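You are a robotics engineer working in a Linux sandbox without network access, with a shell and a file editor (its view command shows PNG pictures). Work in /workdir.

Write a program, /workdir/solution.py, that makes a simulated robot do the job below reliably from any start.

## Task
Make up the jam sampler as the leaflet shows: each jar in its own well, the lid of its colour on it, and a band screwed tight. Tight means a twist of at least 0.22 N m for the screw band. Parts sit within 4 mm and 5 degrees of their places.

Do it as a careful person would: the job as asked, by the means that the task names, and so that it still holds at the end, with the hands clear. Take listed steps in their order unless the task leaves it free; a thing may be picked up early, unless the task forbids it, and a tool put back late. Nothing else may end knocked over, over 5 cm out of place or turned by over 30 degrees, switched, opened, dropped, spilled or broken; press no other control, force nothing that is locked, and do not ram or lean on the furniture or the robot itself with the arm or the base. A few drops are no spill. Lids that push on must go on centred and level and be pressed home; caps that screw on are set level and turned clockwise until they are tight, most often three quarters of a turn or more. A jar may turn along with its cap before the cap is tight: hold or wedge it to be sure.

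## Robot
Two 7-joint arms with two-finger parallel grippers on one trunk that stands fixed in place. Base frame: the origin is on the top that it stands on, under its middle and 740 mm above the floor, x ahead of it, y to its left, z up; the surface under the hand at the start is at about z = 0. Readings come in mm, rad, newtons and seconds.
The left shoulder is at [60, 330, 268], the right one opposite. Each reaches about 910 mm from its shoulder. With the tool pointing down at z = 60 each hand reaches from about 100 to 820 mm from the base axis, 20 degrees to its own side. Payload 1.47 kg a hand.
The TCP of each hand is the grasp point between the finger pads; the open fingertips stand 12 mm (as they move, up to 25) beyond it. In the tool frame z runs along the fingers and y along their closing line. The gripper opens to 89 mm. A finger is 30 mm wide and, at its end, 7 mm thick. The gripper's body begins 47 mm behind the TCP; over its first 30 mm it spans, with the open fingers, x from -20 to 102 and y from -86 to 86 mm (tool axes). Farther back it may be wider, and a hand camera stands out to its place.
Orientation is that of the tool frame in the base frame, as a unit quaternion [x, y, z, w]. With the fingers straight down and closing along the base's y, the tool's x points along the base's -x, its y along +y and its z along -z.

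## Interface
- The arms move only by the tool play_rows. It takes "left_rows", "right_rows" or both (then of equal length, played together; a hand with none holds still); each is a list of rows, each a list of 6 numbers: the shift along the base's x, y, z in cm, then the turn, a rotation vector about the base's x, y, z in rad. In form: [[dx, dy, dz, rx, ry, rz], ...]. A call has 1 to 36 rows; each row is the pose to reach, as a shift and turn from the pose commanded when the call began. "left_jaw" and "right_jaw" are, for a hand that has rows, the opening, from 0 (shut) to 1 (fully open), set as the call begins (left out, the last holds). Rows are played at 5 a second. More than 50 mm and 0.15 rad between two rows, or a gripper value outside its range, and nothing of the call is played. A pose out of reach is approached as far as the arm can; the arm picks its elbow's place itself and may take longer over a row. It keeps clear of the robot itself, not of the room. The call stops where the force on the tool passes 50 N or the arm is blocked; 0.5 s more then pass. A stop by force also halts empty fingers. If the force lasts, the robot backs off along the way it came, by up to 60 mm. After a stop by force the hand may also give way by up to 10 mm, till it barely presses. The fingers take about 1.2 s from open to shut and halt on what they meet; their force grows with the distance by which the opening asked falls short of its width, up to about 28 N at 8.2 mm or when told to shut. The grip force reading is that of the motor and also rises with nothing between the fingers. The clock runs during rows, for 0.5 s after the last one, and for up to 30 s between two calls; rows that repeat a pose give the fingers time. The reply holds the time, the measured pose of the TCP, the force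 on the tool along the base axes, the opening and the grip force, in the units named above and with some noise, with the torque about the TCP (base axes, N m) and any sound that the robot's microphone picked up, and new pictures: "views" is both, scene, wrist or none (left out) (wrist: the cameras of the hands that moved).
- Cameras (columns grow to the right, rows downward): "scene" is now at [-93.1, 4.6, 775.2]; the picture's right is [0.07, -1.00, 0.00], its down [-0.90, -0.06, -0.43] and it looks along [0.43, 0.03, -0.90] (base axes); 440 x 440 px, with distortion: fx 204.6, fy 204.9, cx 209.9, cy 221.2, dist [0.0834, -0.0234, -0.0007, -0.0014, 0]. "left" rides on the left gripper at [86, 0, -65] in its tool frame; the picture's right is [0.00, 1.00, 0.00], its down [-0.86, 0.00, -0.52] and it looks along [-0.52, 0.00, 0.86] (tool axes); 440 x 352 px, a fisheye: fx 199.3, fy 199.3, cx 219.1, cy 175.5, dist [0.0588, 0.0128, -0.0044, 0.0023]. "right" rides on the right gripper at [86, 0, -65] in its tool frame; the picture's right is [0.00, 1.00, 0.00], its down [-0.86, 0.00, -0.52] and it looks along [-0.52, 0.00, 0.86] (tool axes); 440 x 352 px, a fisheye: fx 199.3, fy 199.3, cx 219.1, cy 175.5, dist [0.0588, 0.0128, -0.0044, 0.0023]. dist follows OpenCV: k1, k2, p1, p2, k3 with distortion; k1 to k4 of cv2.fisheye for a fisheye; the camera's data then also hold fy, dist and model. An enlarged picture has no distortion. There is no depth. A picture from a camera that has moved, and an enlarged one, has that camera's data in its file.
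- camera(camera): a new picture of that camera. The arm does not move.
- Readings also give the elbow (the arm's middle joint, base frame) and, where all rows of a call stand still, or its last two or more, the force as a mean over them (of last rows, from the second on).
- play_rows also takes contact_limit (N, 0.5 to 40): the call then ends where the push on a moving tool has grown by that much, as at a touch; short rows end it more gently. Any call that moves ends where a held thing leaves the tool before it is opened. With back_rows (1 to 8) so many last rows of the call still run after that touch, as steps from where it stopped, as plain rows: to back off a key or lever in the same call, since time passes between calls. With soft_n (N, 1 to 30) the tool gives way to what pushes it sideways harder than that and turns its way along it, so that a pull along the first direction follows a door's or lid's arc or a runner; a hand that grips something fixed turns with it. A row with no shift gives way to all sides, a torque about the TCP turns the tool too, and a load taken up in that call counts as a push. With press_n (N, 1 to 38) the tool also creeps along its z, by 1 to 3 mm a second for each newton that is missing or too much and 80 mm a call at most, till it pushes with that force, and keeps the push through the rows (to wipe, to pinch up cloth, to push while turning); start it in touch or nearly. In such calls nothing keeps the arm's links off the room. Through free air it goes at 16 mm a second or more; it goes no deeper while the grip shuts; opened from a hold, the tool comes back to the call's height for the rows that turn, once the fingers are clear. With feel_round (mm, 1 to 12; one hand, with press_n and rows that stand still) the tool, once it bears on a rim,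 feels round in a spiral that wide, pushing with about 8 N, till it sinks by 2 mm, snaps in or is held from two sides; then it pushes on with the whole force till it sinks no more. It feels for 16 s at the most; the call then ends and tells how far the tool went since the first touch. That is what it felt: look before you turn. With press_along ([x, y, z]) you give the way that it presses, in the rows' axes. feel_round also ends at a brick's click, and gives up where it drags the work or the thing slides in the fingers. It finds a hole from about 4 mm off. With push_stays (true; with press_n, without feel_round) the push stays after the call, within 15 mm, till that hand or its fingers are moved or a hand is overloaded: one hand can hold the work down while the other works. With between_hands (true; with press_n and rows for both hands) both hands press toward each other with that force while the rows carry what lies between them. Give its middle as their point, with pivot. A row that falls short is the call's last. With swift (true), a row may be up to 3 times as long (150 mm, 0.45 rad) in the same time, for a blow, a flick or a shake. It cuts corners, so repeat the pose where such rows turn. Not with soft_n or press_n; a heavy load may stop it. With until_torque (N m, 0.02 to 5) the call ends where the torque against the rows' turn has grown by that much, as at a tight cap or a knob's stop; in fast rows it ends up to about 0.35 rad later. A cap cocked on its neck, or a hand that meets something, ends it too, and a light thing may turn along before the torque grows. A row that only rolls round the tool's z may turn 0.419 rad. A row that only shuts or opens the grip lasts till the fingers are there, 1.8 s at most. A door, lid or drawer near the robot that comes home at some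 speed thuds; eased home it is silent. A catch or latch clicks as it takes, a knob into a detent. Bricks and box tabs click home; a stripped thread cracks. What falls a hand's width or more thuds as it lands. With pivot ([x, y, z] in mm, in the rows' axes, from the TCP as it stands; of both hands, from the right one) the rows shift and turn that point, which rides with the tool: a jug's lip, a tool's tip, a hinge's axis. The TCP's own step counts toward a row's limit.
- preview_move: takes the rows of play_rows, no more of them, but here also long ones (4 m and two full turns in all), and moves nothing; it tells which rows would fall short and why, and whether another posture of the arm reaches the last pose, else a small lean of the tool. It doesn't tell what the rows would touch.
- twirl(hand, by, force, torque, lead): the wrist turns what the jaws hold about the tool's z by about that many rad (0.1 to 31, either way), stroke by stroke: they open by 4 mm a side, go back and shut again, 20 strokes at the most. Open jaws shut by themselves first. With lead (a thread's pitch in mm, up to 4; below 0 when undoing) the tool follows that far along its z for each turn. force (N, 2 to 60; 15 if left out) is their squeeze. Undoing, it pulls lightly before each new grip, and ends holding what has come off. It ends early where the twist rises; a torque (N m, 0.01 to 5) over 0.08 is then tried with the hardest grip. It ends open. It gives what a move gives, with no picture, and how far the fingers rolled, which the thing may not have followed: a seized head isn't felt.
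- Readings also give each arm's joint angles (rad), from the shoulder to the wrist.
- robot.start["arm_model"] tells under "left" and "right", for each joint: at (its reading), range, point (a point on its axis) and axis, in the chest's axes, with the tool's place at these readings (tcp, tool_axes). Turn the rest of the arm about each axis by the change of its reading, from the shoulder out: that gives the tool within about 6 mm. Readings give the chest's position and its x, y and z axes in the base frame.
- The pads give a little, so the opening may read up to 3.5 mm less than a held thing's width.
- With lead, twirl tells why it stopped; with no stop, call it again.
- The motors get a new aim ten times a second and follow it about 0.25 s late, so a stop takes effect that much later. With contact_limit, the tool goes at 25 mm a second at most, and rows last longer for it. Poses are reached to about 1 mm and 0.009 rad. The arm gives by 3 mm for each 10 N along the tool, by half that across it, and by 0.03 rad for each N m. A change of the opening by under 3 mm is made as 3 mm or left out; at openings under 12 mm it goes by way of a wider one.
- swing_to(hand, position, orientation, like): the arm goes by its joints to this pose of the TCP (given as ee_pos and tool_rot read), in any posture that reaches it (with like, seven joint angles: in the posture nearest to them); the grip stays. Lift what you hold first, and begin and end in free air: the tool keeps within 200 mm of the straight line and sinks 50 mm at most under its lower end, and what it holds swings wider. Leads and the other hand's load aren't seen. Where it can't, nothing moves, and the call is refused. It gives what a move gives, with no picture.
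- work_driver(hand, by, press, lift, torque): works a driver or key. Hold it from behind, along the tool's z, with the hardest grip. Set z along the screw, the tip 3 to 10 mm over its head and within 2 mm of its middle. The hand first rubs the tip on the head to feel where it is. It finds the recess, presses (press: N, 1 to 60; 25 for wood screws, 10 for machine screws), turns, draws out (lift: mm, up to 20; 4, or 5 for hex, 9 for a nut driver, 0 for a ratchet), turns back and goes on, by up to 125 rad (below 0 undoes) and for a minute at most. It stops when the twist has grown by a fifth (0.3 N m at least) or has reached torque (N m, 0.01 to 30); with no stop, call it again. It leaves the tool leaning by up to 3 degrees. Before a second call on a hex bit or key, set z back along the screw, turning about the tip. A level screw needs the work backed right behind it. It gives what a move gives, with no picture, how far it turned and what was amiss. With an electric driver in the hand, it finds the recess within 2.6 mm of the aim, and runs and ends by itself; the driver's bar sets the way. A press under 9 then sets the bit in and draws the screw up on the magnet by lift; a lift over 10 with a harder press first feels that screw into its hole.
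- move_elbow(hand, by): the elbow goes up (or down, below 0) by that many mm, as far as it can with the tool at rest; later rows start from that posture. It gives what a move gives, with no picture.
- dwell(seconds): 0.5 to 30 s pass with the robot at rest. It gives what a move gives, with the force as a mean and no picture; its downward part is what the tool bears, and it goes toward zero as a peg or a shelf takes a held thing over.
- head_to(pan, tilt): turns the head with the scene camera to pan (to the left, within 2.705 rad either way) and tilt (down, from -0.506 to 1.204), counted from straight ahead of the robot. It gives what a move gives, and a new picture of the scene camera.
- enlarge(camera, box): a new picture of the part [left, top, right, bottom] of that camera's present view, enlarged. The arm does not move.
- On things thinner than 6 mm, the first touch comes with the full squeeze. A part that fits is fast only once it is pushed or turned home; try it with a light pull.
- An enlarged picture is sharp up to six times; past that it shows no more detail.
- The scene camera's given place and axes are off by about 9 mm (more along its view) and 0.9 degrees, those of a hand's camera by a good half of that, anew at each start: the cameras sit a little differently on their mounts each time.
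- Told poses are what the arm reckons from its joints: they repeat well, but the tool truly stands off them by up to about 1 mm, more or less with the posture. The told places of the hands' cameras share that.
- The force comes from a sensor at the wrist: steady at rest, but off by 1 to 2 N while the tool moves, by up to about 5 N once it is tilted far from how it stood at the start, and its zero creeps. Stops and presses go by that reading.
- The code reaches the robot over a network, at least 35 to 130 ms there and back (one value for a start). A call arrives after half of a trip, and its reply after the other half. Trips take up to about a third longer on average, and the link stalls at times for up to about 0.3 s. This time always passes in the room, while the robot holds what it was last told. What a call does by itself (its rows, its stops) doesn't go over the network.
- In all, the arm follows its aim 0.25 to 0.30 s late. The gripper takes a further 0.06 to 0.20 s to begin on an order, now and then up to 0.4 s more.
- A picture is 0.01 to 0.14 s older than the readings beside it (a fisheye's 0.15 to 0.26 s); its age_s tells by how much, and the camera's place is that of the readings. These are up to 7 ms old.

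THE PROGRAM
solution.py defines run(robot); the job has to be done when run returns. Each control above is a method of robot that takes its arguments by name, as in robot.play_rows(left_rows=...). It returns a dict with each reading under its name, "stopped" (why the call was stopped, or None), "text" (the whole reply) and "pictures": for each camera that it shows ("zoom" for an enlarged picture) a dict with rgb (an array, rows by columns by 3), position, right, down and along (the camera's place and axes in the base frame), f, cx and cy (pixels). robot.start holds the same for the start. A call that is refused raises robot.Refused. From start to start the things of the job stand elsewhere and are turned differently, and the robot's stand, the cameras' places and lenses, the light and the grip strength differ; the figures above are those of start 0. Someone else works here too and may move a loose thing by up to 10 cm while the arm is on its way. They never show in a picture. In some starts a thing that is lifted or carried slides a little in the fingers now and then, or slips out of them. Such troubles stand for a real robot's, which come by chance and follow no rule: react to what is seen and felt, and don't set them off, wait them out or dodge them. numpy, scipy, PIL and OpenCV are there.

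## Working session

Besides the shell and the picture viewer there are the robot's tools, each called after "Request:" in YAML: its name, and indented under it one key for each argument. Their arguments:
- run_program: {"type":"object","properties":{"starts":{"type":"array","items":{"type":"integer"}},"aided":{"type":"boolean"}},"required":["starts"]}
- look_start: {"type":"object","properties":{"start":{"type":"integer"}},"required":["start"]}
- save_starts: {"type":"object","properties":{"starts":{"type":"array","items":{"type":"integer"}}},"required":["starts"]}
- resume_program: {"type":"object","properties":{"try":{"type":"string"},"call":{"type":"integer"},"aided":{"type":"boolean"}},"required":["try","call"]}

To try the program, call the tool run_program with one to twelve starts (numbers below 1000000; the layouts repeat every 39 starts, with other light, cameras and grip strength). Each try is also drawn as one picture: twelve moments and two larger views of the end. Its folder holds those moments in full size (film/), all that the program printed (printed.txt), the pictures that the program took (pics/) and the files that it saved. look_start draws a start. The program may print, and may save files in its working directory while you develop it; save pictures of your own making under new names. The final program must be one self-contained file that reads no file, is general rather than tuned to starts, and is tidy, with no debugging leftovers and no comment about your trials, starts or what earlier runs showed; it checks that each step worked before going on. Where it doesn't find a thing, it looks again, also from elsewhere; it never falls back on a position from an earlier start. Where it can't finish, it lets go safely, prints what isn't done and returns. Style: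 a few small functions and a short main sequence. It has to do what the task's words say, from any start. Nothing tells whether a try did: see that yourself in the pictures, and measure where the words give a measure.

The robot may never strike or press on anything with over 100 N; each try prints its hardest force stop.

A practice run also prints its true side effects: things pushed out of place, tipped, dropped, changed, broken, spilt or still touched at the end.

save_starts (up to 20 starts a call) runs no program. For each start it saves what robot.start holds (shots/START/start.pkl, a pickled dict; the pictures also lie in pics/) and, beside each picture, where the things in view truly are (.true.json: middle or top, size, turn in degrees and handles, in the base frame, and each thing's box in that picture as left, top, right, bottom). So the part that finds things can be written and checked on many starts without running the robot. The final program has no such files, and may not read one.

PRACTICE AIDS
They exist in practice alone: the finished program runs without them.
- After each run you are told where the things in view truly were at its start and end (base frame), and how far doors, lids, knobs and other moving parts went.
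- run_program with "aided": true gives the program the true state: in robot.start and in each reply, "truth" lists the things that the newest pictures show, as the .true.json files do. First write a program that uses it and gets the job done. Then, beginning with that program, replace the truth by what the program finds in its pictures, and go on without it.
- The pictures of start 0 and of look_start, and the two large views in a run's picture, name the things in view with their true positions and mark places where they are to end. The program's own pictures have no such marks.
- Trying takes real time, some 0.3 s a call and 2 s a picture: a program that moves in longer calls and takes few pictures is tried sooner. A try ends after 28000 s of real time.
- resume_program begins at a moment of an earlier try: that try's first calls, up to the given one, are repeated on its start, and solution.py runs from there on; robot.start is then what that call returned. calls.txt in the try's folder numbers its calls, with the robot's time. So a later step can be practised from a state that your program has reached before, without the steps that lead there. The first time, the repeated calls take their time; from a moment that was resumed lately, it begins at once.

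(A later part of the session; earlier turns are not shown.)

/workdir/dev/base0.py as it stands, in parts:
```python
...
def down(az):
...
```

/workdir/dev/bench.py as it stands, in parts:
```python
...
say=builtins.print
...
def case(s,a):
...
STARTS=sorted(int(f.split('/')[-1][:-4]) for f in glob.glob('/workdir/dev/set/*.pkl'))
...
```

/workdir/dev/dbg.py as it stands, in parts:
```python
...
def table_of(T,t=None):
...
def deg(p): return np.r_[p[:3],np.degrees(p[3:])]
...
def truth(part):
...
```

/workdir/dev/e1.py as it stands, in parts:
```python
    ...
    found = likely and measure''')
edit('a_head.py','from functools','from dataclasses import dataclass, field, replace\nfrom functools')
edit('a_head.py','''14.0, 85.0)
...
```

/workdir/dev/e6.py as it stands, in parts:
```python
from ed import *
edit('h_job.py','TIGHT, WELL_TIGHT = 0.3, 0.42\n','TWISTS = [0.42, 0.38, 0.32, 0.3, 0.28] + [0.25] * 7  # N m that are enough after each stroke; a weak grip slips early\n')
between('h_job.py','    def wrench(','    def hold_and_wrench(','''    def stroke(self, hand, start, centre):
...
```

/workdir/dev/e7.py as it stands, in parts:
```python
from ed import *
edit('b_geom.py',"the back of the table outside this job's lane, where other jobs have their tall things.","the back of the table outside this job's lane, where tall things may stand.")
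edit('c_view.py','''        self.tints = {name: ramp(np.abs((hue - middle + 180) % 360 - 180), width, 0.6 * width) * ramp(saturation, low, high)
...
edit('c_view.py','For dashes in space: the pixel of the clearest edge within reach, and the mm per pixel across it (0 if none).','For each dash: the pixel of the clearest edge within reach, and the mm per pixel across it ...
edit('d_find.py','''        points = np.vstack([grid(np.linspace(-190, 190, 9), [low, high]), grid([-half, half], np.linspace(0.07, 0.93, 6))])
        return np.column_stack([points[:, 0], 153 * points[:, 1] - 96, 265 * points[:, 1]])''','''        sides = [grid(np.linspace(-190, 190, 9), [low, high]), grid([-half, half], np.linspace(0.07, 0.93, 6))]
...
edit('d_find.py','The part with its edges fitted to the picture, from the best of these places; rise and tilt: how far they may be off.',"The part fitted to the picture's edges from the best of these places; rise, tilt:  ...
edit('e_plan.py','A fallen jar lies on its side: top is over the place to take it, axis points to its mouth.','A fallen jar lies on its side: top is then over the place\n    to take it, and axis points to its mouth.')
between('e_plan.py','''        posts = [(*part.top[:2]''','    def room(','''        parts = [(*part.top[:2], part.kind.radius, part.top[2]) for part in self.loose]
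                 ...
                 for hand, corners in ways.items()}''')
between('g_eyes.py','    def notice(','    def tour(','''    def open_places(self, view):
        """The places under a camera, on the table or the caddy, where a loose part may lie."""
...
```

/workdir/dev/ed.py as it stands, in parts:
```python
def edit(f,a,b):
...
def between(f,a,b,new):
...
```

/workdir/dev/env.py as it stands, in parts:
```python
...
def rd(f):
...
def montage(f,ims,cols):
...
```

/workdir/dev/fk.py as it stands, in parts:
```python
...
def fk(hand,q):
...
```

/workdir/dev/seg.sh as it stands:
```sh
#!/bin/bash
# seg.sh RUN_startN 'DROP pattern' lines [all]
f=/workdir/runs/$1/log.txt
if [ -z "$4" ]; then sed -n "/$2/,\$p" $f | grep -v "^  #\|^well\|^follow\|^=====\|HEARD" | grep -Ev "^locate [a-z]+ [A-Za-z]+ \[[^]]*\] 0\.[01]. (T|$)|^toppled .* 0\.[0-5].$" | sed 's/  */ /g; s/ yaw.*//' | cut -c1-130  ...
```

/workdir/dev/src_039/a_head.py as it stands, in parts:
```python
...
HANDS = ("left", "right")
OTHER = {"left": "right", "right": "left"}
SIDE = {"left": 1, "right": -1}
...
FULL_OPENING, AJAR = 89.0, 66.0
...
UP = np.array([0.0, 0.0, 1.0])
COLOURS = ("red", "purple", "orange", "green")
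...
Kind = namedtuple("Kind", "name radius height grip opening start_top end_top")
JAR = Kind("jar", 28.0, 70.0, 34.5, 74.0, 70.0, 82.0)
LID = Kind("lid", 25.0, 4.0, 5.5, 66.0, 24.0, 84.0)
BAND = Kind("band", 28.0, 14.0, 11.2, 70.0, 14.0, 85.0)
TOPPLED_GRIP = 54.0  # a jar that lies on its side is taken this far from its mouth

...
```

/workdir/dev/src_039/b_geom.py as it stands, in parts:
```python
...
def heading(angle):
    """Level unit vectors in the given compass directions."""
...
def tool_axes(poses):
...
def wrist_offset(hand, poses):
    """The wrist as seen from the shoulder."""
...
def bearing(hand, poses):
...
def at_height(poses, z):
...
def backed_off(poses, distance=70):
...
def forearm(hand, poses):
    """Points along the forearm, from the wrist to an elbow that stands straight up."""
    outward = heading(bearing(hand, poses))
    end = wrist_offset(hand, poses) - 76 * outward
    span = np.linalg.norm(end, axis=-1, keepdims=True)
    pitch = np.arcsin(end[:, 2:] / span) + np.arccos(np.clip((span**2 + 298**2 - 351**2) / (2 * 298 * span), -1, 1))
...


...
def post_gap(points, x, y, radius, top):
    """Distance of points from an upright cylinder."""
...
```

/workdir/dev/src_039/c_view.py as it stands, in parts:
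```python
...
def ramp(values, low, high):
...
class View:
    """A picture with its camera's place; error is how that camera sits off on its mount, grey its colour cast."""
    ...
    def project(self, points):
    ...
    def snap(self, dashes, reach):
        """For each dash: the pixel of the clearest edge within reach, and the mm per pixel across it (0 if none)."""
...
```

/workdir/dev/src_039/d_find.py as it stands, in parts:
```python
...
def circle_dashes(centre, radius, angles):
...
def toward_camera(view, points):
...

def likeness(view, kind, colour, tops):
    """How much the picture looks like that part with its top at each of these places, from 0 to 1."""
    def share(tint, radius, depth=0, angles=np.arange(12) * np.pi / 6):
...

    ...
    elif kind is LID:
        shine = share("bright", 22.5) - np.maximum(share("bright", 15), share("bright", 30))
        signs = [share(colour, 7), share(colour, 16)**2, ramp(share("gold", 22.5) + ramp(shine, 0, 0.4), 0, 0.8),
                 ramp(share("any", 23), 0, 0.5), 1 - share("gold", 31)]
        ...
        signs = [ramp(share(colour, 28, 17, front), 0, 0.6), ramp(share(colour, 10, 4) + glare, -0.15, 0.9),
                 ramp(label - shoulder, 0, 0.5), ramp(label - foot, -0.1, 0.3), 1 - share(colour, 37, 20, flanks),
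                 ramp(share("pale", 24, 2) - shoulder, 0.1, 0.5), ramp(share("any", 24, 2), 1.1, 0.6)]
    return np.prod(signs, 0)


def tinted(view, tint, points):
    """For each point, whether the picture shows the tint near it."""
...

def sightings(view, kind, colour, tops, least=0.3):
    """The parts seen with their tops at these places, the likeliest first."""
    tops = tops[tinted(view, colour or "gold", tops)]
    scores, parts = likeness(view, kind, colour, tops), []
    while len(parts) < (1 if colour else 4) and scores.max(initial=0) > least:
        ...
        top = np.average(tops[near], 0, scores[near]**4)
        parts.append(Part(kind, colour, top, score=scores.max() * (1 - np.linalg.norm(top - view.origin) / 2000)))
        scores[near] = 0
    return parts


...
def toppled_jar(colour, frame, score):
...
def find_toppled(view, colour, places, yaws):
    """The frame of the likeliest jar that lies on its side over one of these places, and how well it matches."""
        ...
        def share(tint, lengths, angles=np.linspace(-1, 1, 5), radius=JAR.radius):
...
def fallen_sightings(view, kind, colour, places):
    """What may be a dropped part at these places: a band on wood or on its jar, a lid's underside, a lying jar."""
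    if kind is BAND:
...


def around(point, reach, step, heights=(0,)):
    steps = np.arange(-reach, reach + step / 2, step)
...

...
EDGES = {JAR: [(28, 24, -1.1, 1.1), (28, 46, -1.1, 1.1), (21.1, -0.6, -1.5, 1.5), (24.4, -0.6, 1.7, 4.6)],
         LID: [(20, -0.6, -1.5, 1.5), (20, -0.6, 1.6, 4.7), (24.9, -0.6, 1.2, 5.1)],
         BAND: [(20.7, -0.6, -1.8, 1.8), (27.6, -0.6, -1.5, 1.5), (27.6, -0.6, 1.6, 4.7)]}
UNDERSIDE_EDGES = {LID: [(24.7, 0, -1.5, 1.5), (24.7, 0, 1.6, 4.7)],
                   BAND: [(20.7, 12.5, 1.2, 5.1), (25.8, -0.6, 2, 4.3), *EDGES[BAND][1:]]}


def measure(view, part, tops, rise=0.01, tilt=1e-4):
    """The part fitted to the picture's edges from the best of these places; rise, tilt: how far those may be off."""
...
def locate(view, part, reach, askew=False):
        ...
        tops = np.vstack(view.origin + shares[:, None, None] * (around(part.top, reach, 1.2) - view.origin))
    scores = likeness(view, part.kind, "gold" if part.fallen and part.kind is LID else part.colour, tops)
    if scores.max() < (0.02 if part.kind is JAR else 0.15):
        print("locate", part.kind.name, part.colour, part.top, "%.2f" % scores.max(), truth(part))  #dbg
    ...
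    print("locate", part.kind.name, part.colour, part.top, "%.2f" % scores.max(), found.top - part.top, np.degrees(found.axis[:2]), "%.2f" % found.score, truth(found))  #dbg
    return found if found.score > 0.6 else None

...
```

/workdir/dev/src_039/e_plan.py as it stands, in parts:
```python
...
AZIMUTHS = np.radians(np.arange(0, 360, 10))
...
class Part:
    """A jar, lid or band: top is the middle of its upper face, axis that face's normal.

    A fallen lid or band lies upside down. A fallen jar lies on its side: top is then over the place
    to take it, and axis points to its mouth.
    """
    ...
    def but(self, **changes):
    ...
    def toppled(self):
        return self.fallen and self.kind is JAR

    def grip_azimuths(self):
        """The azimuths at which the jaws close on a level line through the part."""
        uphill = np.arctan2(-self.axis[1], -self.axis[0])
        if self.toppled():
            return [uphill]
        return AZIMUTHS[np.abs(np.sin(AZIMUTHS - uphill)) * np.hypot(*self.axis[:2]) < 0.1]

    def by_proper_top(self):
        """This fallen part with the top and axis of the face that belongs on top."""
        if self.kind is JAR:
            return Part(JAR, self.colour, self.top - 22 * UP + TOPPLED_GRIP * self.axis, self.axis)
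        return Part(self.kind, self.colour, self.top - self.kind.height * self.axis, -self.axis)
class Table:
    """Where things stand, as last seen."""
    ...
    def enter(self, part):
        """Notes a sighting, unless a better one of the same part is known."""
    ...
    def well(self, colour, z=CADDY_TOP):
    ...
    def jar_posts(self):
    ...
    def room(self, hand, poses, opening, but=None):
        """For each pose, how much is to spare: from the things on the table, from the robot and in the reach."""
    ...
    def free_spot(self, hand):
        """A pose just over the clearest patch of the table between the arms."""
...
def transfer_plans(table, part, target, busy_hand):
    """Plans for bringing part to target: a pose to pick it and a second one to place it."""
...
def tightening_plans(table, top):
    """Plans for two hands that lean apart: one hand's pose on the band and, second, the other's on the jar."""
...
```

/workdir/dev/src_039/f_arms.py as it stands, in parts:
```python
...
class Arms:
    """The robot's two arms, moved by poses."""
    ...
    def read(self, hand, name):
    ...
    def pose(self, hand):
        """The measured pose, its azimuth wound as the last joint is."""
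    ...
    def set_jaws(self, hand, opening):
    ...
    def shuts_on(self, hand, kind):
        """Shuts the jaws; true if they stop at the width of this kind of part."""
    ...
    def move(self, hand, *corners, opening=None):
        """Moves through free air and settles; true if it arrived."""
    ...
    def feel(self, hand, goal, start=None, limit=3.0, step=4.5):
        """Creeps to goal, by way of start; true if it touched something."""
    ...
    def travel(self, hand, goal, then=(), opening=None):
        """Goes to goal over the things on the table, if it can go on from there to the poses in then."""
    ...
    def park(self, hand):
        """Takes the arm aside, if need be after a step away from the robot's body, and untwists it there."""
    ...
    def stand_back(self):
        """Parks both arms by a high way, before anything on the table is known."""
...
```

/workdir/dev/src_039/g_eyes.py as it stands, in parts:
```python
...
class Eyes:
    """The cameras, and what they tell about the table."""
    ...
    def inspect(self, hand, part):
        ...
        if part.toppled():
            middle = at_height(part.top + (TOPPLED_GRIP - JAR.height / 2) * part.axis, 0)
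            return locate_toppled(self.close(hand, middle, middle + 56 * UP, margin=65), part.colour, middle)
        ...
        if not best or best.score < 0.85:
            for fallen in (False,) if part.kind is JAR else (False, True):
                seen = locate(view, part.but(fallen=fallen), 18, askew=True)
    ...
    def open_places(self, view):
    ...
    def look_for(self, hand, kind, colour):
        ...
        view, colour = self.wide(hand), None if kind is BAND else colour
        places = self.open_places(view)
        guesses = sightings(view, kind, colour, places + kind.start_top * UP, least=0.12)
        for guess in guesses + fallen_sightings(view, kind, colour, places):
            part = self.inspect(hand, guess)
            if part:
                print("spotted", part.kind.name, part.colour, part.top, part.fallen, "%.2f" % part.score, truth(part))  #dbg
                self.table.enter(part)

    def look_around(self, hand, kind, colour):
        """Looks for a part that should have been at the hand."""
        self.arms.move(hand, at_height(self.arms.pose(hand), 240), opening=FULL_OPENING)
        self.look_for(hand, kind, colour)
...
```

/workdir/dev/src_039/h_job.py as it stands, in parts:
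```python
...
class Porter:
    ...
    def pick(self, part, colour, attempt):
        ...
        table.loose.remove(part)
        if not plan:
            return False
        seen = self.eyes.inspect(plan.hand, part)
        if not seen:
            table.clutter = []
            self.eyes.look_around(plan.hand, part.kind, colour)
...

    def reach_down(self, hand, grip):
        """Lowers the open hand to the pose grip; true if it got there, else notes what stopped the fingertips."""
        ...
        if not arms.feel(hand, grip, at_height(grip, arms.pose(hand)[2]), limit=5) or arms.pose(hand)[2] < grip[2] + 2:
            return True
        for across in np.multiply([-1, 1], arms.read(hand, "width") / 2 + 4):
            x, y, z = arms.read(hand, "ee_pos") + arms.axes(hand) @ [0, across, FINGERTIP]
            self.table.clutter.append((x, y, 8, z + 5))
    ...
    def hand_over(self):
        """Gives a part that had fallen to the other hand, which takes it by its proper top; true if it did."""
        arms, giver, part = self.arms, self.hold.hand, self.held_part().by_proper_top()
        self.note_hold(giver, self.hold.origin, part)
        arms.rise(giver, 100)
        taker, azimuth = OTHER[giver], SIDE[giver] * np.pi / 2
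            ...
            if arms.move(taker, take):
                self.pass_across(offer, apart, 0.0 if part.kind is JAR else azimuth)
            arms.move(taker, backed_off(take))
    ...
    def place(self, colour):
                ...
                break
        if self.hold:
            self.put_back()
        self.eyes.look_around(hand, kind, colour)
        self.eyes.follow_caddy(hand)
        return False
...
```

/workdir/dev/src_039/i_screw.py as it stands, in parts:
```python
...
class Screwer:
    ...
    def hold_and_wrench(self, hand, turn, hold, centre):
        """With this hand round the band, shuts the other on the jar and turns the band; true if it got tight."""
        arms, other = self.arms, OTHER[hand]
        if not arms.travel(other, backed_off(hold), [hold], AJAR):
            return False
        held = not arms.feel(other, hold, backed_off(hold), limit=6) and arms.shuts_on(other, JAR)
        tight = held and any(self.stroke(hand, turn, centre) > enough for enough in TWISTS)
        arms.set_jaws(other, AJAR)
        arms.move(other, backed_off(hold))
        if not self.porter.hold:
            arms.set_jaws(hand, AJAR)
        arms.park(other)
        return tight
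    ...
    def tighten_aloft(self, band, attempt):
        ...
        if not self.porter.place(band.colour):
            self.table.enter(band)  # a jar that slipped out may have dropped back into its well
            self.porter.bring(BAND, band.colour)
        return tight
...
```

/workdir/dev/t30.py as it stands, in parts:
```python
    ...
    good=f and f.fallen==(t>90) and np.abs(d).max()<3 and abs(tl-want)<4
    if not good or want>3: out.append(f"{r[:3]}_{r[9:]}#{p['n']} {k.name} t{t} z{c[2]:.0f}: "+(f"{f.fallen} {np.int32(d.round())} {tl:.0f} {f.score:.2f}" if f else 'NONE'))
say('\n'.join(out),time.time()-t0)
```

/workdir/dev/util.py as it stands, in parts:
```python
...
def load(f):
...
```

```bash
cd /workdir; cat > dev/t32.py <<'E'
exec(open('/workdir/dev/env.py').read())
from multiprocessing import Pool
LY=pickle.load(open('/workdir/dev/layouts.pkl','rb'))
def one(s):
    c,l=LY[s]; t=Table(); t.caddy,t.leaflet=np.array(c),np.array(l); t.lane=[l[1]-480,l[1]+480]; t.filled={k:BAND for k in COLOURS}
    return {(s,c):' '.join('%s%.0f/%.0f+%.0f[%.0f]'%(p.hand[0],*np.degrees([p.pose[3],p.pose[4],p.second[4]]),p.cost) for p in tightening_plans(t,t.well(c,85))[:2]) for c in COLOURS}
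if __name__=='__main__':
    R={}
    for r in Pool(2).map(one,range(39)): R.update(r)
    if sys.argv[1]=='save': pickle.dump(R,open('/workdir/dev/tplans.pkl','wb'))
    else:
        O=pickle.load(open('/workdir/dev/tplans.pkl','rb'))
        for k in R:
            if R[k].split('[')[0]!=O[k].split('[')[0]: print(k,O[k],'=>',R[k])
E
python3 dev/t32.py save; cd dev; python3 - <<'E'
from ed import *
edit('b_geom.py','''    """Points along the forearm, from the wrist to an elbow that stands straight up."""
    outward = heading(bearing(hand, poses))
    end = wrist_offset(hand, poses) - 76 * outward
''','''    """Points along the forearm, from its joint beside the wrist to an elbow that stands straight up."""
    outward = heading(bearing(hand, poses))
    beside = np.cross(np.cross(UP, outward), tool_axes(poses)[..., 2]) - 0.01 * outward
    end = wrist_offset(hand, poses) + 76 * beside / np.linalg.norm(beside, axis=-1, keepdims=True)
''')
E
python3 t32.py cmp
```

```text
(1, 'red') r208/28+-60[4] r-92/28+-60[4] => r-22/28+-60[4] r208/28+-60[4]
(3, 'orange')  => r148/-55+-60[11]
(5, 'green') r-11/28+-60[4] r-11/42+-60[4] => r179/-48+44[5] r-11/28+-60[5]
(7, 'green') l28/48+44[4] l48/28+-60[4] => l38/48+44[4] l48/28+-60[4]
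(10, 'purple') r-79/28+-60[4] l101/48+44[4] => r101/-55+44[4] l101/48+44[4]
(11, 'purple') l99/48+-54[4] l99/35+-60[4] => l99/35+-60[4] l99/48+-60[4]
(11, 'orange') l-71/-48+-60[6] l99/48+-60[10] => r159/-55+-60[11] r-51/48+-60[11]
(11, 'green') l-161/-48+-60[5] l19/28+-60[5] => l-171/-48+-60[5] l19/35+-60[7]
(12, 'purple') l30/48+44[4] r210/48+44[4] => l30/28+-60[4] l30/48+44[4]
(15, 'red') l-25/28+-60[4] r-95/28+-60[4] => r-25/28+-60[4] l-25/28+-60[4]
(16, 'green') r41/35+-54[4] l1/48+44[4] => l31/28+-60[4] r41/35+-54[4]
(21, 'orange') r-114/28+-60[5] r-84/35+-60[10] => r-104/28+-60[6] r126/-55+-60[10]
(26, 'red') l20/28+-60[4] l-160/-48+-60[4] => l-170/-55+-54[5] l20/28+-60[6]
(33, 'orange') r136/-55+-60[13] => r146/-55+-60[11]
(34, 'orange')  => r145/-55+-60[13]
(35, 'purple') r-86/35+-60[7] r-86/48+-60[7] => l84/28+-60[6] r84/-48+-60[6]
(35, 'orange')  => l-136/-55+-60[13]
(37, 'red') l-73/-55+-60[8] l-3/48+-60[9] => r127/-55+-54[7] l-73/-55+-60[8]
```

```bash
cd /workdir; cp dev/src_039/b_geom.py dev/src/b_geom.py; cat > dev/t33.py <<'E'
exec(open('/workdir/dev/fk.py').read().split("if __name__")[0])
import re
LY=pickle.load(open('/workdir/dev/layouts.pkl','rb')); out=[]
for f in sorted(glob.glob(f'/workdir/runs/{sys.argv[1]}*/log.txt')):
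    s=int(f.split('start')[1].split('/')[0]); c,l=LY[s%39]; t=Table(); t.caddy=np.array(c); t.filled={k:BAND for k in COLOURS}; best={}; tag=''
    for l in open(f):
        if l.startswith('====='): tag=l[6:].strip()
        m=re.match(r'\s+#(\d+) t\d+ ([lr]) n\d+ \[([^]]*)\] (-?\d+)/(-?[\d.]+) .* q \[([^]]*)\]',l)
        if m and abs(float(m[5]))>25:
            J=fk({'l':'left','r':'right'}[m[2]],list(map(float,m[6].split()))); g=min(post_gap(J[5],*p) for p in t.jar_posts()); g=min(g,J[5][2]-24)
            if g<best.get(tag,(999,))[0]: best[tag]=(g,m[1],m[5],J[5].round())
    out+=[(round(float(v[0])),f[14:17],s,s%39,k,*v[1:]) for k,v in best.items() if v[0]<100]
for o in sorted(out,key=lambda o:o[0])[:22]: print(*o)
E
python3 dev/t33.py '03[5-79]'
```

```text
44 039 35 35 band green 1453 -86.6 [166. 125. 129.]
72 035 94 16 tighten purple 426 -90.0 [255. -35. 129.]
77 039 34 34 band orange 643 -90.0 [255.  35. 129.]
77 039 34 34 tighten green 688 -90.1 [257.  39. 123.]
79 035 93 15 tighten orange 451 -90.2 [257.  50. 103.]
79 037 113 35 tighten orange 474 -90.0 [257. -50. 103.]
79 039 33 33 band green 1323 -90.0 [257.  50. 103.]
91 036 36 36 tighten orange 442 -90.0 [206. 120. 115.]
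91 037 42 3 tighten orange 500 -89.8 [206. 120. 115.]
91 037 42 3 tighten green 553 -89.7 [206. 120. 115.]
91 037 43 4 tighten orange 428 -89.7 [206. 120. 115.]
91 037 49 10 tighten green 482 -89.9 [206. 120. 115.]
91 037 72 33 tighten green 476 -90.0 [206. 120. 115.]
91 037 85 7 tighten purple 414 -90.0 [ 206. -120.  115.]
91 037 85 7 tighten orange 486 -89.8 [ 206. -120.  115.]
```

```bash
cd /workdir; dev/seg.sh 039_start3 "DROP ('lid', 'orange')" 150 all 140 | grep "act_limit\|gripped" | sed 's/ q \[[^]]*\]//' | head -7; python3 dev/mkfallen.py; cat > dev/t34.py <<'E'
exec(open('/workdir/dev/bench.py').read().split("if __name__")[0])
# cross-colour likeness, and lid likeness of open jars
def cross(sa):
    e,W,Z,parts=case(*sa); out=[]
    for i,v in Z:
        x=parts[i]; T=around(x.top,9,1.5)
        if x.kind is BAND:
            T=v.origin+(T-v.origin)*25/28; out.append(('band as flipped',likeness(v,LID,'gold',T).max())); continue
        out.append((x.kind.name+' own',-likeness(v,x.kind,x.colour,T).max()))
        out.append((x.kind.name+' cross',max(likeness(v,x.kind,c,T).max() for c in COLOURS if c!=x.colour)))
        if x.kind is JAR: out.append(('jar as lid '+x.colour,likeness(v,LID,x.colour,T).max()))
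        out.append((x.kind.name+' as flipped',likeness(v,LID,'gold',T).max()))
        out.append((x.kind.name+' as band',likeness(v,BAND,None,v.origin+(T-v.origin)*28/25).max()))
    return out
for a in ('as','hot'):
    R=sum(Pool(2).map(cross,[(s,a) for s in STARTS]),[])
    for k in sorted({r[0] for r in R}): say(a,k,' '.join('%.2f'%x for x in sorted((r[1] for r in R if r[0]==k),reverse=True)[:8]))
E
python3 dev/t34.py; python3 - <<'E'
exec(open('/workdir/dev/env.py').read())
C=[o for o in pickle.load(open('/workdir/dev/fallen.pkl','rb')) if o[2]=='jar' and o[5]==180]
ims=[]
for r,p,k,col,c,t in C[::max(1,len(C)//4)][:4]:
    ims.append(cv2.resize(p['rgb'],(300,300)))
montage('/workdir/view/a.png',ims,4)
E
```

```text
Counter({('jar', 90): 77, ('lid', 0): 56, ('lid', 180): 39, ('band', 180): 17, ('lid', 160): 9, ('jar', 180): 9, ('jar', 0): 6, ('lid', 30): 6, ('lid', 150): 5, ('lid', 170): 2, ('band', 40): 2})
as band as flipped 0.12 0.11 0.11 0.09 0.08 0.07 0.07 0.06
as jar as band 0.06 0.06 0.04 0.03 0.01 0.01 0.01 0.01
as jar as flipped 0.00 0.00 0.00 0.00 0.00 0.00 0.00 0.00
as jar as lid green 0.15 0.15 0.14 0.14 0.12 0.11 0.11 0.10
as jar as lid orange 0.37 0.34 0.22 0.22 0.20 0.15 0.14 0.14
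as jar as lid purple 0.06 0.04 0.03 0.02 0.01 0.01 0.01 0.01
as jar as lid red 0.14 0.13 0.12 0.09 0.08 0.08 0.07 0.06
as jar cross 0.07 0.06 0.06 0.03 0.03 0.03 0.03 0.03
as jar own -0.00 -0.16 -0.32 -0.50 -0.54 -0.60 -0.61 -0.62
as lid as band 0.25 0.25 0.25 0.23 0.21 0.20 0.19 0.19
as lid as flipped 0.41 0.07 0.00 0.00 0.00 0.00 0.00 0.00
as lid cross 0.00 0.00 0.00 0.00 0.00 0.00 0.00 0.00
as lid own -0.00 -0.97 -0.99 -0.99 -1.00 -1.00 -1.00 -1.00
hot band as flipped 0.13 0.11 0.11 0.10 0.09 0.07 0.07 0.07
hot jar as band 0.06 0.06 0.04 0.04 0.03 0.03 0.03 0.01
hot jar as flipped 0.02 0.02 0.02 0.01 0.00 0.00 0.00 0.00
hot jar as lid green 0.15 0.15 0.13 0.13 0.13 0.13 0.13 0.12
hot jar as lid orange 0.40 0.38 0.35 0.27 0.26 0.24 0.21 0.21
hot jar as lid purple 0.08 0.07 0.06 0.04 0.03 0.02 0.02 0.01
hot jar as lid red 0.17 0.15 0.13 0.12 0.11 0.10 0.08 0.07
hot jar cross 0.07 0.07 0.06 0.04 0.04 0.03 0.03 0.03
hot jar own -0.00 -0.19 -0.39 -0.53 -0.55 -0.63 -0.65 -0.67
hot lid as band 0.30 0.29 0.28 0.26 0.26 0.26 0.25 0.25
hot lid as flipped 1.00 1.00 1.00 1.00 1.00 1.00 1.00 0.87
hot lid cross 0.01 0.00 0.00 0.00 0.00 0.00 0.00 0.00
hot lid own -0.00 -0.92 -0.98 -0.98 -0.99 -0.99 -1.00 -1.00cut: invalid byte/character position ‘all’
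Try 'cut --help' for more information.
```

View /workdir/view/a.png

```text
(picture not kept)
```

```bash
cd /workdir/dev; python3 - <<'E'
from ed import *
edit('a_head.py','''TOPPLED_GRIP =''','''ENDWISE_JAR = Kind("jar", 35.0, 56.0, 40.0, FULL_OPENING, 56.0, 82.0)  # a lying jar, taken from end to end
TOPPLED_GRIP =''')
edit('d_find.py','''UNDERSIDE_EDGES = {LID:''','''UNDERSIDE_EDGES = {JAR: [*EDGES[JAR][:2], (25.8, 0, -1.5, 1.5), (27.5, 1.5, 1.7, 4.6)],
                   LID:''')
edit('d_find.py','''(25.8, -0.6, 2, 4.3), *EDGES[BAND][1:]]}
''','''(25.8, -0.6, 2, 4.3), *EDGES[BAND][1:]]}
LEAST_LIKENESS = {JAR: 0.02, LID: 0.5, BAND: 0.15}
''')
edit('d_find.py','scores.max() < (0.02 if part.kind is JAR else 0.15)','scores.max() < LEAST_LIKENESS[part.kind]')
edit('d_find.py','return found if found.score > 0.6 else None','return found if found.score > (0.75 if askew else 0.6) else None')
edit('e_plan.py','''    A fallen lid or band lies upside down. A fallen jar lies on its side: top is then over the place
    to take it, and axis points to its mouth.''','''    A fallen part is upside down, or is a jar toppled on its side: top is then over the place to take
    it, and axis points to its mouth.''')
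edit('e_plan.py','return self.fallen and self.kind is JAR','return self.fallen and self.axis[2] < 0.5')
edit('e_plan.py','''        if self.kind is JAR:
            return Part(JAR, self.colour, self.top - 22''','''        if self.toppled():
            return Part(JAR, self.colour, self.top - 22''')
edit('e_plan.py','''        if self.toppled():
            return [uphill]
''','''        if self.toppled():
            return [uphill] if self.kind is JAR else [uphill - np.pi / 2, uphill + np.pi / 2]
''')
edit('e_plan.py','''    def grip_azimuths(self):''','''    def resting_place(self):
        """The point on the table under a toppled jar's middle."""
        return at_height(self.top + (TOPPLED_GRIP - JAR.height / 2) * self.axis, 0)

    def grip_azimuths(self):''')
edit('g_eyes.py','middle = at_height(part.top + (TOPPLED_GRIP - JAR.height / 2) * part.axis, 0)','middle = part.resting_place()')
edit('g_eyes.py','for fallen in (False,) if part.kind is JAR else (False, True):','for fallen in (False, True):')
between('g_eyes.py','''        places = self.open_places(view)
        guesses''','''    def look_around''','''        places = self.open_places(view)
        if kind is LID:
            places = np.vstack([places, *(around(self.table.well(jar, 70), 24, 3) for jar in COLOURS)])
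        guesses = sightings(view, kind, colour, places + kind.start_top * UP, least=0.12)
        for guess in guesses + fallen_sightings(view, kind, colour, places):
            part = self.inspect(hand, guess)
            if part and all(np.linalg.norm(part.top - known.top) > 15 for known in self.table.loose):
                print("spotted", part.kind.name, part.colour, part.top, part.fallen, "%.2f" % part.score, truth(part))  #dbg
                self.table.enter(part)

''')
edit('h_job.py','''        if not plan:
            return False
        seen = self''','''        if not plan:
            if part.toppled():
                self.pull_clear(part, attempt)
            return False
        seen = self''')
edit('h_job.py','''    def reach_down(self''','''    def pull_clear(self, jar, attempt):
        """Takes a toppled jar that has rolled against something by its ends, and lays it where there is room."""
        jar = jar.but(kind=ENDWISE_JAR, top=jar.resting_place() + ENDWISE_JAR.height * UP)
        plan = self.approach(jar, jar.colour, attempt)
        if plan and self.reach_down(plan.hand, plan.pose):
            self.arms.set_jaws(plan.hand, 0)
            self.note_hold(plan.hand, np.append(self.table.free_spot(plan.hand)[:4], plan.pose[4]), jar)
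            self.put_back()
            self.eyes.look_around(plan.hand, JAR, jar.colour)

    def reach_down(self''')
edit('h_job.py','''        arms, giver, part = self.arms, self.hold.hand, self.held_part().by_proper_top()
        self.note_hold(giver, self.hold.origin, part)
''','''        arms, giver, part = self.arms, self.hold.hand, self.held_part()
        self.note_hold(giver, self.hold.origin, part.by_proper_top())
''')
edit('h_job.py','0.0 if part.kind is JAR else azimuth','0.0 if part.toppled() else azimuth')
edit('h_job.py','''                    return True
                self.table.enter(Part(kind, colour, top, score=0.3))
''','''                    return True
''')
edit('h_job.py','''        if self.hold:
            self.put_back()
        self.eyes.look_around(hand, kind, colour)
''','''        if not (self.hold and self.still_held()):  # a lost part may have dropped into its place
            self.table.enter(Part(kind, colour, self.table.well(colour, kind.end_top), score=0.1))
        if self.hold:
            self.put_back()
        self.eyes.look_around(hand, kind, colour)
''')
edit('i_screw.py','''            self.table.enter(band)  # a jar that slipped out may have dropped back into its well
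''','')
edit('i_screw.py','''        if not arms.travel(other, backed_off(hold), [hold], AJAR):
            return False
        held = not arms.feel(other, hold, backed_off(hold), limit=6) and arms.shuts_on(other, JAR)
        tight = held and any(self.stroke(hand, turn, centre) > enough for enough in TWISTS)
        arms.set_jaws(other, AJAR)
        arms.move(other, backed_off(hold))
        if not self.porter.hold:
            arms.set_jaws(hand, AJAR)
''','''        if arms.travel(other, backed_off(hold), [hold], AJAR):
            held = not arms.feel(other, hold, backed_off(hold), limit=6) and arms.shuts_on(other, JAR)
            tight = held and any(self.stroke(hand, turn, centre) > enough for enough in TWISTS)
            arms.set_jaws(other, AJAR)
            arms.move(other, backed_off(hold))
        if not self.porter.hold:
            arms.set_jaws(hand, AJAR)
''')
edit('i_screw.py','''        arms, other = self.arms, OTHER[hand]
''','''        arms, other, tight = self.arms, OTHER[hand], False
''')
E
sed -i 's/if not good or want>3:/if not good or (k is JAR and t==180):/' t30.py; python3 t30.py
cd ..; echo lid-on-jar likeness; grep -hE "^locate lid [a-z]+ \[.* 84\. *\] " runs/03[5-79]*/log.txt | sed -E 's/^[^]]*\] ([0-9.]+).*\] ([0-9.]+) ?(T.*)?$/\1 \2/' | awk '$2>0.8' | sort | head -8 | tr '\n' ';'
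cat > dev/t35.py <<'E'
exec(open('/workdir/dev/env.py').read())
import builtins; say=builtins.print
def print(*a,**k): pass
# would a bare jar pass for a lid, or a lid on a jar for a band?
LY=pickle.load(open('/workdir/dev/layouts.pkl','rb')); e=Eyes.__new__(Eyes); n=0
for f in sorted(glob.glob('/workdir/runs/036*/log.pkl')):
    s=int(f.split('start')[1].split('/')[0]); t=Table(); t.caddy=np.array(LY[s%39][0]); last={p['tag']:p for p in rd(f)}
    for c in COLOURS:
        for tag,k in (('jar',LID),('lid',BAND)):
            p=last.get(f'{tag} {c}')
            if not p or 'dist' in p: continue
            v=View(p,*p['cal']); e.close_on=lambda *a,**kw:v; n+=1
            x=e.inspect('left',Part(k,c,t.well(c,k.end_top)))
            if x: say(s,c,k.name,x.top-t.well(c,k.end_top),x.fallen,'%.2f'%x.score)
say(n)
E
python3 dev/t35.py
cat > dev/t36.py <<'E'
exec(open('/workdir/dev/env.py').read())
LY=pickle.load(open('/workdir/dev/layouts.pkl','rb'))
for s,x,y,a in ((10,97,45,119),(3,78,-29,223),(4,74,193,187),(4,529,-42,257),(5,83,198,98),(2,93,23,100)):
    c,l=LY[s]; t=Table(); t.caddy,t.leaflet=np.array(c),np.array(l); t.lane=[l[1]-480,l[1]+480]
    j=toppled_jar('red',(x,y,np.radians(a)),1); t.loose=[]
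    j=j.but(kind=ENDWISE_JAR,top=j.resting_place()+56*UP)
    print(s,x,y,[(p.hand[0],round(p.cost),*np.int32(deg(p.pose)[3:]).tolist()) for p in transfer_plans(t,j,t.well('red',82),'left')])
E
python3 dev/t36.py
```

```text
032_47#217 jar t180 z35: NONE
032_47#249 jar t180 z35: NONE
032_47#282 jar t180 z35: NONE
038_36#256 lid t158 z19: NONE
038_36#290 lid t158 z19: NONE
038_36#347 lid t160 z18: NONE
039_3#786 lid t9 z5: NONE
039_35#308 lid t30 z12: NONE
039_35#314 lid t30 z12: NONE
039_35#756 lid t30 z18: NONE
039_35#783 lid t30 z18: NONE
039_35#789 lid t30 z18: NONE
039_36#853 lid t9 z85: NONE
039_36#885 lid t9 z85: NONE
039_36#919 lid t9 z84: NONE
039_36#1164 lid t9 z84: NONE
039_5#71 jar t180 z35: NONE
039_5#90 jar t180 z35: True [0 0 0] 0 0.82
039_5#135 jar t180 z35: NONE
039_5#813 lid t180 z2: NONE
039_8#72 jar t180 z35: NONE
039_8#74 jar t180 z35: NONE
039_8#113 jar t180 z35: True [ 3 -2  4] 0 0.91
039_8#718 band t47 z25: NONE
039_8#726 band t47 z25: NONE 78.52315926551819
lid-on-jar likeness
0.40 0.97;0.46 0.99;0.62 0.94;0.66 1.00;0.73 0.97;0.75 1.00;0.83 0.88;0.84 0.94;88
10 97 45 [('l', 4, 29, 0), ('r', 5, 28, 0), ('l', 11, 28, 14), ('r', 12, 28, 14), ('l', 12, -151, -14), ('r', 13, 208, -14)]
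3 78 -29 [('l', 29, -47, 14), ('r', 29, 132, -14), ('l', 29, -227, -14), ('r', 29, -47, 14), ('l', 32, -47, 28), ('r', 32, 133, -28)]
4 74 193 [('l', 17, -83, 28), ('r', 33, -83, 28)]
4 529 -42 [('l', 13, -193, 0), ('r', 14, 167, 0), ('l', 22, -12, -14), ('r', 22, -13, -14), ('l', 23, -193, 14), ('r', 23, 167, 14)]
5 83 198 []
2 93 23 [('l', 4, 9, 0), ('r', 5, 9, 0), ('l', 11, 9, 14), ('r', 11, 9, 14), ('l', 17, -170, -14), ('l', 18, 9, 28)]
```

```bash
cd /workdir/dev; python3 - <<'E'
from ed import *
edit('d_find.py','''def likeness(view, kind, colour, tops):
    """How much the picture looks like that part with its top at each of these places, from 0 to 1."""''','''def likeness(view, kind, colour, tops, upside_down=False):
    """How much the picture looks like that part with its top at each of these places, from 0 to 1."""''')
edit('d_find.py','''        shine = share("bright", 22.5)''','''        face = "gold" if upside_down else colour
        shine = share("bright", 22.5)''')
edit('d_find.py','signs = [share(colour, 7), share(colour, 16)**2,','signs = [share(face, 7), share(face, 16)**2,')
edit('d_find.py','''ramp(label - foot, -0.1, 0.3), 1 - share(colour, 37, 20, flanks),
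                 ramp(share("pale", 24, 2) - shoulder, 0.1, 0.5), ramp(share("any", 24, 2), 1.1, 0.6)]
''','''ramp(label - foot, -0.1, 0.3), 1 - share(colour, 37, 20, flanks)]
        if not upside_down:
            signs += [ramp(share("pale", 24, 2) - shoulder, 0.1, 0.5), ramp(share("any", 24, 2), 1.1, 0.6)]
''')
edit('d_find.py','def sightings(view, kind, colour, tops, least=0.3):','def sightings(view, kind, colour, tops, least=0.3, upside_down=False):')
edit('d_find.py','scores, parts = likeness(view, kind, colour, tops), []','scores, parts = likeness(view, kind, colour, tops, upside_down), []')
edit('d_find.py','''        parts.append(Part(kind, colour, top, score=scores.max() * (1 - np.linalg.norm(top - view.origin) / 2000)))
''','''        score = scores.max() * (1 - np.linalg.norm(top - view.origin) / 2000)
        parts.append(Part(kind, colour, top, score=score, fallen=upside_down))
''')
between('d_find.py','''    """What may be a dropped part''','''def around(point''','''    """What may be a dropped part at these places: a band on wood or on its jar, an underside, a lying jar."""
    if kind is BAND:
        return sightings(view, BAND, None, np.vstack([places + 20 * UP, places + 73 * UP]), least=0.12)
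    parts = sightings(view, kind, colour, places + kind.height * UP, upside_down=True)
    places = places[tinted(view, colour, places + 40 * UP) & (places[:, 2] == 0)][::3]
    if kind is JAR and len(places):
        parts.append(toppled_jar(colour, *find_toppled(view, colour, places, AZIMUTHS[::2])))
    return [part for part in parts if part.score > 0.25]


''')
edit('d_find.py','LEAST_LIKENESS = {JAR: 0.02, LID: 0.5, BAND: 0.15}\n','')
edit('d_find.py','''    scores = likeness(view, part.kind, "gold" if part.fallen and part.kind is LID else part.colour, tops)
    if scores.max() < LEAST_LIKENESS[part.kind]:''','''    scores = likeness(view, part.kind, part.colour, tops, part.fallen)
    if scores.max() < {JAR: 0.02, LID: 0.5 if part.fallen else 0.15, BAND: 0.15}[part.kind]:''')
E
python3 t30.py | grep jar; python3 t35.py
cat > x_aloft.py <<'E'

def _run(robot):
    table=Table(); arms=Arms(robot,table); arms.stand_back()
    table_of(robot.start['truth'],table); table.loose=[]; table.lane=[table.leaflet[1]-480,table.leaflet[1]+480]
    for hand,(x,y,z,az) in product(HANDS,[(330,200,300,1.1),(330,200,300,0.9),(330,240,300,1.1)]):
        for h in HANDS: arms.park(h)
        o=OTHER[hand]; top=np.array([x,y*SIDE[hand],z]); turn=np.array([*top+11*UP,0.3*SIDE[hand],0])
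        hold=backed_off(np.append(top-48*UP,[az*SIDE[hand],-np.pi/2]),10)
        ok=arms.travel(hand,turn) and arms.travel(o,backed_off(hold),[hold],AJAR); q=arms.read(o,'joint angles')
        ok=ok and not arms.feel(o,hold,backed_off(hold),limit=6)
        print('RES',o,x,y,z,az,ok,q.round(2).tolist(),arms.read(o,'joint angles').round(2).tolist())
        if ok: arms.move(o,backed_off(hold))
        arms.park(o)
E
./build.sh dev/x_aloft.py
```

```text
032_47#217 jar t180 z35: True [ 0 -1  0] 1 0.76
032_47#249 jar t180 z35: NONE
032_47#282 jar t180 z35: NONE
039_5#71 jar t180 z35: NONE
039_5#90 jar t180 z35: True [0 0 0] 0 0.82
039_5#135 jar t180 z35: NONE
039_8#72 jar t180 z35: True [-1  0 -1] 1 0.80
039_8#74 jar t180 z35: True [-1 -1 -1] 1 0.78
039_8#113 jar t180 z35: True [ 3 -2  4] 0 0.91
32 orange lid [ 3.3 -1.1 -1.8] False 0.78
88
1590 solution.py
```

Request:
run_program:
  starts: [35,8]
  aided: true

```text
start 35: the program ran to its end; ended at 219 s after 73 calls; force stops 0; side effects: none; picture: runs/040_start35/film.png
truly, at the start (base frame, mm): jam caddy middle [219.0, 108.0, 14.0], turned 179.0 degrees; strawberry jam jar middle [574.0, 461.0, 35.0], turned 52.0 degrees; red flat lid middle [423.0, -115.0, 22.0], turned 168.0 degrees; grape jam jar middle [226.0, 584.0, 35.0], turned -125.0 degrees; purple flat lid middle [356.0, -10.0, 22.0], turned 168.0 degrees; peach jam jar middle [419.0, 532.0, 35.0], turned -64.0 degrees; orange flat lid middle [442.0, -29.0, 22.0], turned 168.0 degrees; mint jam jar middle [302.0, 269.0, 35.0], turned -120.0 degrees; green flat lid middle [337.0, -96.0, 22.0], turned 168.0 degrees; screw band middle [90.0, -194.0, 7.0], turned -167.0 degrees; screw band middle [116.0, -73.0, 7.0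], turned -26.0 degrees; screw band middle [414.0, 332.0, 7.0], turned -67.0 degrees; screw band middle [193.0, 355.0, 7.0], turned 155.0 degrees; sampler leaflet middle [630.0, 116.0, 133.0], turned -83.0 degrees; lid rest middle [389.0, -63.0, 10.0], turned -102.0 degrees
truly, at the end (base frame, mm): jam caddy middle [219.0, 108.0, 14.0], turned 179.0 degrees; strawberry jam jar middle [574.0, 461.0, 35.0], turned 52.0 degrees; red flat lid middle [423.0, -115.0, 22.0], turned 168.0 degrees; grape jam jar middle [226.0, 584.0, 35.0], turned -125.0 degrees; purple flat lid middle [356.0, -10.0, 22.0], turned 168.0 degrees; peach jam jar middle [419.0, 532.0, 35.0], turned -64.0 degrees; orange flat lid middle [442.0, -29.0, 22.0], turned 168.0 degrees; mint jam jar middle [302.0, 269.0, 35.0], turned -120.0 degrees; green flat lid middle [337.0, -96.0, 22.0], turned 168.0 degrees; screw band middle [90.0, -194.0, 7.0], turned -167.0 degrees; screw band middle [116.0, -73.0, 7.0], turned -26.0 degrees; screw band middle [414.0, 332.0, 7.0], turned -67.0 degrees; screw band middle [193.0, 355.0, 7.0], turned 155.0 degrees; red and cream tile middle [330.0, -352.0, 10.0], turned -85.0 degrees; blue and yellow tile middle [250.0, -352.0, 10.0], turned -92.0 degrees; green and cream tile middle [330.0, -432.0, 10.0], turned -94.0 degrees

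start 8: the program ran to its end; ended at 218 s after 75 calls; force stops 0; side effects: none; picture: runs/040_start8/film.png
truly, at the start (base frame, mm): jam caddy middle [261.0, -136.0, 14.0], turned -9.0 degrees; strawberry jam jar middle [109.0, 192.0, 35.0], turned 76.0 degrees; red flat lid middle [290.0, -530.0, 22.0], turned 173.0 degrees; grape jam jar middle [325.0, 212.0, 35.0], turned 141.0 degrees; purple flat lid middle [213.0, -432.0, 22.0], turned 173.0 degrees; peach jam jar middle [418.0, 215.0, 35.0], turned 115.0 degrees; orange flat lid middle [301.0, -442.0, 22.0], turned 173.0 degrees; mint jam jar middle [250.0, 95.0, 35.0], turned -33.0 degrees; green flat lid middle [203.0, -519.0, 22.0], turned 173.0 degrees; screw band middle [395.0, -352.0, 7.0], turned -33.0 degrees; screw band middle [241.0, -289.0, 7.0], turned -113.0 degrees; screw band middle [348.0, -6.0, 7.0], turned -78.0 degrees; screw band middle [606.0, 170.0, 7.0], turned 134.0 degrees; sampler leaflet middle [585.0, -141.0, 133.0], turned -85.0 degrees; lid rest middle [252.0, -481.0, 10.0], turned -97.0 degrees
truly, at the end (base frame, mm): jam caddy middle [261.0, -136.0, 14.0], turned -9.0 degrees; strawberry jam jar middle [109.0, 192.0, 35.0], turned 76.0 degrees; red flat lid middle [290.0, -530.0, 22.0], turned 173.0 degrees; grape jam jar middle [325.0, 212.0, 35.0], turned 141.0 degrees; purple flat lid middle [213.0, -432.0, 22.0], turned 173.0 degrees; peach jam jar middle [418.0, 215.0, 35.0], turned 115.0 degrees; orange flat lid middle [301.0, -442.0, 22.0], turned 173.0 degrees; mint jam jar middle [250.0, 95.0, 35.0], turned -33.0 degrees; green flat lid middle [203.0, -519.0, 22.0], turned 173.0 degrees; screw band middle [395.0, -352.0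, 7.0], turned -33.0 degrees; screw band middle [241.0, -289.0, 7.0], turned -113.0 degrees; screw band middle [348.0, -6.0, 7.0], turned -78.0 degrees; screw band middle [606.0, 170.0, 7.0], turned 134.0 degrees; rotor vane middle [317.0, 690.0, 40.0], turned -90.0 degrees; vane holder middle [274.0, 750.0, 19.0], turned -90.0 degrees; rotor vane middle [389.0, 690.0, 40.0], turned -90.0 degrees
```

```bash
cd /workdir
grep -h "^RES\|CRASH" runs/040*/log.txt | python3 -c "
exec(open('/workdir/dev/fk.py').read().split('if __name__')[0])
import re
for l in sys.stdin:
    a=re.findall(r'\[[^]]*\]',l); h=l.split()[1]; q=eval(a[0]); print(l.split('[')[0],q,fk(h,q)[5].round(),fk(h,eval(a[1]))[5].round())"; grep -c preview runs/040*/log.txt; cat > dev/t37.py <<'E'
exec(open('/workdir/dev/env.py').read())
C=[o for o in pickle.load(open('/workdir/dev/fallen.pkl','rb')) if o[2]=='jar' and o[5]==180]
for r,p,k,col,c,t in C:
    v=View(p,*p['cal']); x=Part(JAR,col,c+35*UP,fallen=True); f=toward_camera(v,x.top); m=measure(v,x,around(x.top,4,0.5)); o=[]
    for rad,d,a,b in UNDERSIDE_EDGES[JAR]:
        D=circle_dashes(m.top-d*UP,rad,f+np.linspace(a,b,24)); px,ac=v.snap(D,2.5); g=((v.project(D[:,0])-px)*ac).sum(1)[ac.any(1)]
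        o.append('%d:%.1f'%(len(g),np.median(g)))
    print(r,col,'%.2f %.2f'%(likeness(v,JAR,col,around(x.top,4,1),True).max(),m.score),m.top-x.top,o)
E
python3 dev/t37.py
```

```text
RES right 330 200 300 1.1 True  [1.82, 0.58, -0.79, 2.65, 0.02, -1.51, 0.39] [ 210. -105.  182.] [243. -43. 183.]
RES right 330 200 300 0.9 True  [-0.87, -0.73, 2.14, 2.66, 0.44, -1.26, 0.51] [157. -79. 186.] [202. -26. 188.]
RES right 330 240 300 1.1 True  [1.5, 0.51, -0.37, 2.53, 0.07, -1.43, 0.17] [193. -56. 176.] [226.   6. 178.]
RES left 330 200 300 1.1 True  [0.56, 0.5, 0.57, 2.65, -0.02, -1.51, -0.26] [167.  83. 178.] [196.  19. 179.]
RES left 330 200 300 0.9 True  [-0.73, -0.91, 1.98, 2.68, 0.4, -1.19, 0.74] [166.  87. 195.] [214.  35. 196.]
RES left 330 240 300 1.1 True  [1.45, 0.5, -0.32, 2.53, 0.07, -1.42, 0.14] [192.  56. 176.] [223.  -6. 175.]
RES right 330 200 300 1.1 True  [0.28, 0.64, 0.89, 2.65, -0.04, -1.51, -0.48] [152. -75. 184.] [180. -10. 187.]
RES right 330 200 300 0.9 True  [-0.78, -0.85, 2.03, 2.68, 0.41, -1.22, 0.67] [165. -88. 190.] [209. -31. 192.]
RES right 330 240 300 1.1 True  [1.5, 0.5, -0.37, 2.53, 0.07, -1.42, 0.16] [193. -56. 178.] [226.   6. 178.]
RES left 330 200 300 1.1 True  [1.83, 0.58, -0.79, 2.66, 0.03, -1.5, 0.4] [206. 106. 181.] [243.  43. 183.]
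RES left 330 200 300 0.9 True  [0.55, 0.66, 0.87, 2.56, 0.35, -1.64, -0.49] [ 96.  34. 186.] [140. -21. 187.]
RES left 330 240 300 1.1 True  [1.52, 0.51, -0.39, 2.53, 0.08, -1.43, 0.18] [193.  56. 177.] [229.  -4. 176.]
runs/040_start35/log.txt:0
runs/040_start8/log.txt:0
032_start47 orange 0.92 0.77 [-0.1 -0.8  0. ] ['24:0.5', '23:0.3', '24:0.9', '24:0.0']
032_start47 orange 0.42 0.68 [ 0.3 -1.   0. ] ['22:-0.7', '24:0.4', '23:0.1', '24:0.1']
032_start47 orange 0.64 0.68 [ 0.2 -1.   0. ] ['24:0.1', '24:0.5', '22:0.2', '24:0.1']
039_start5 red 0.86 0.78 [ 0.3 -0.9  0. ] ['24:0.0', '24:0.1', '22:-0.1', '20:0.1']
039_start5 red 0.62 0.81 [ 0.1 -0.2 -0. ] ['24:0.0', '23:0.0', '21:0.0', '24:-0.2']
039_start5 red 0.27 0.60 [ 0.3 -1.   0. ] ['23:-0.5', '19:-0.5', '24:0.1', '24:0.0']
039_start8 red 1.00 0.74 [-1.4 -1.3 -0. ] ['24:0.0', '24:0.3', '20:-0.2', '24:-0.4']
039_start8 red 1.00 0.77 [-1.4 -1.2 -0. ] ['24:-0.1', '24:0.3', '21:-0.1', '24:-0.3']
039_start8 red 0.33 0.78 [-1.3 -0.4  0. ] ['24:0.0', '24:0.1', '22:0.0', '24:0.5']
```

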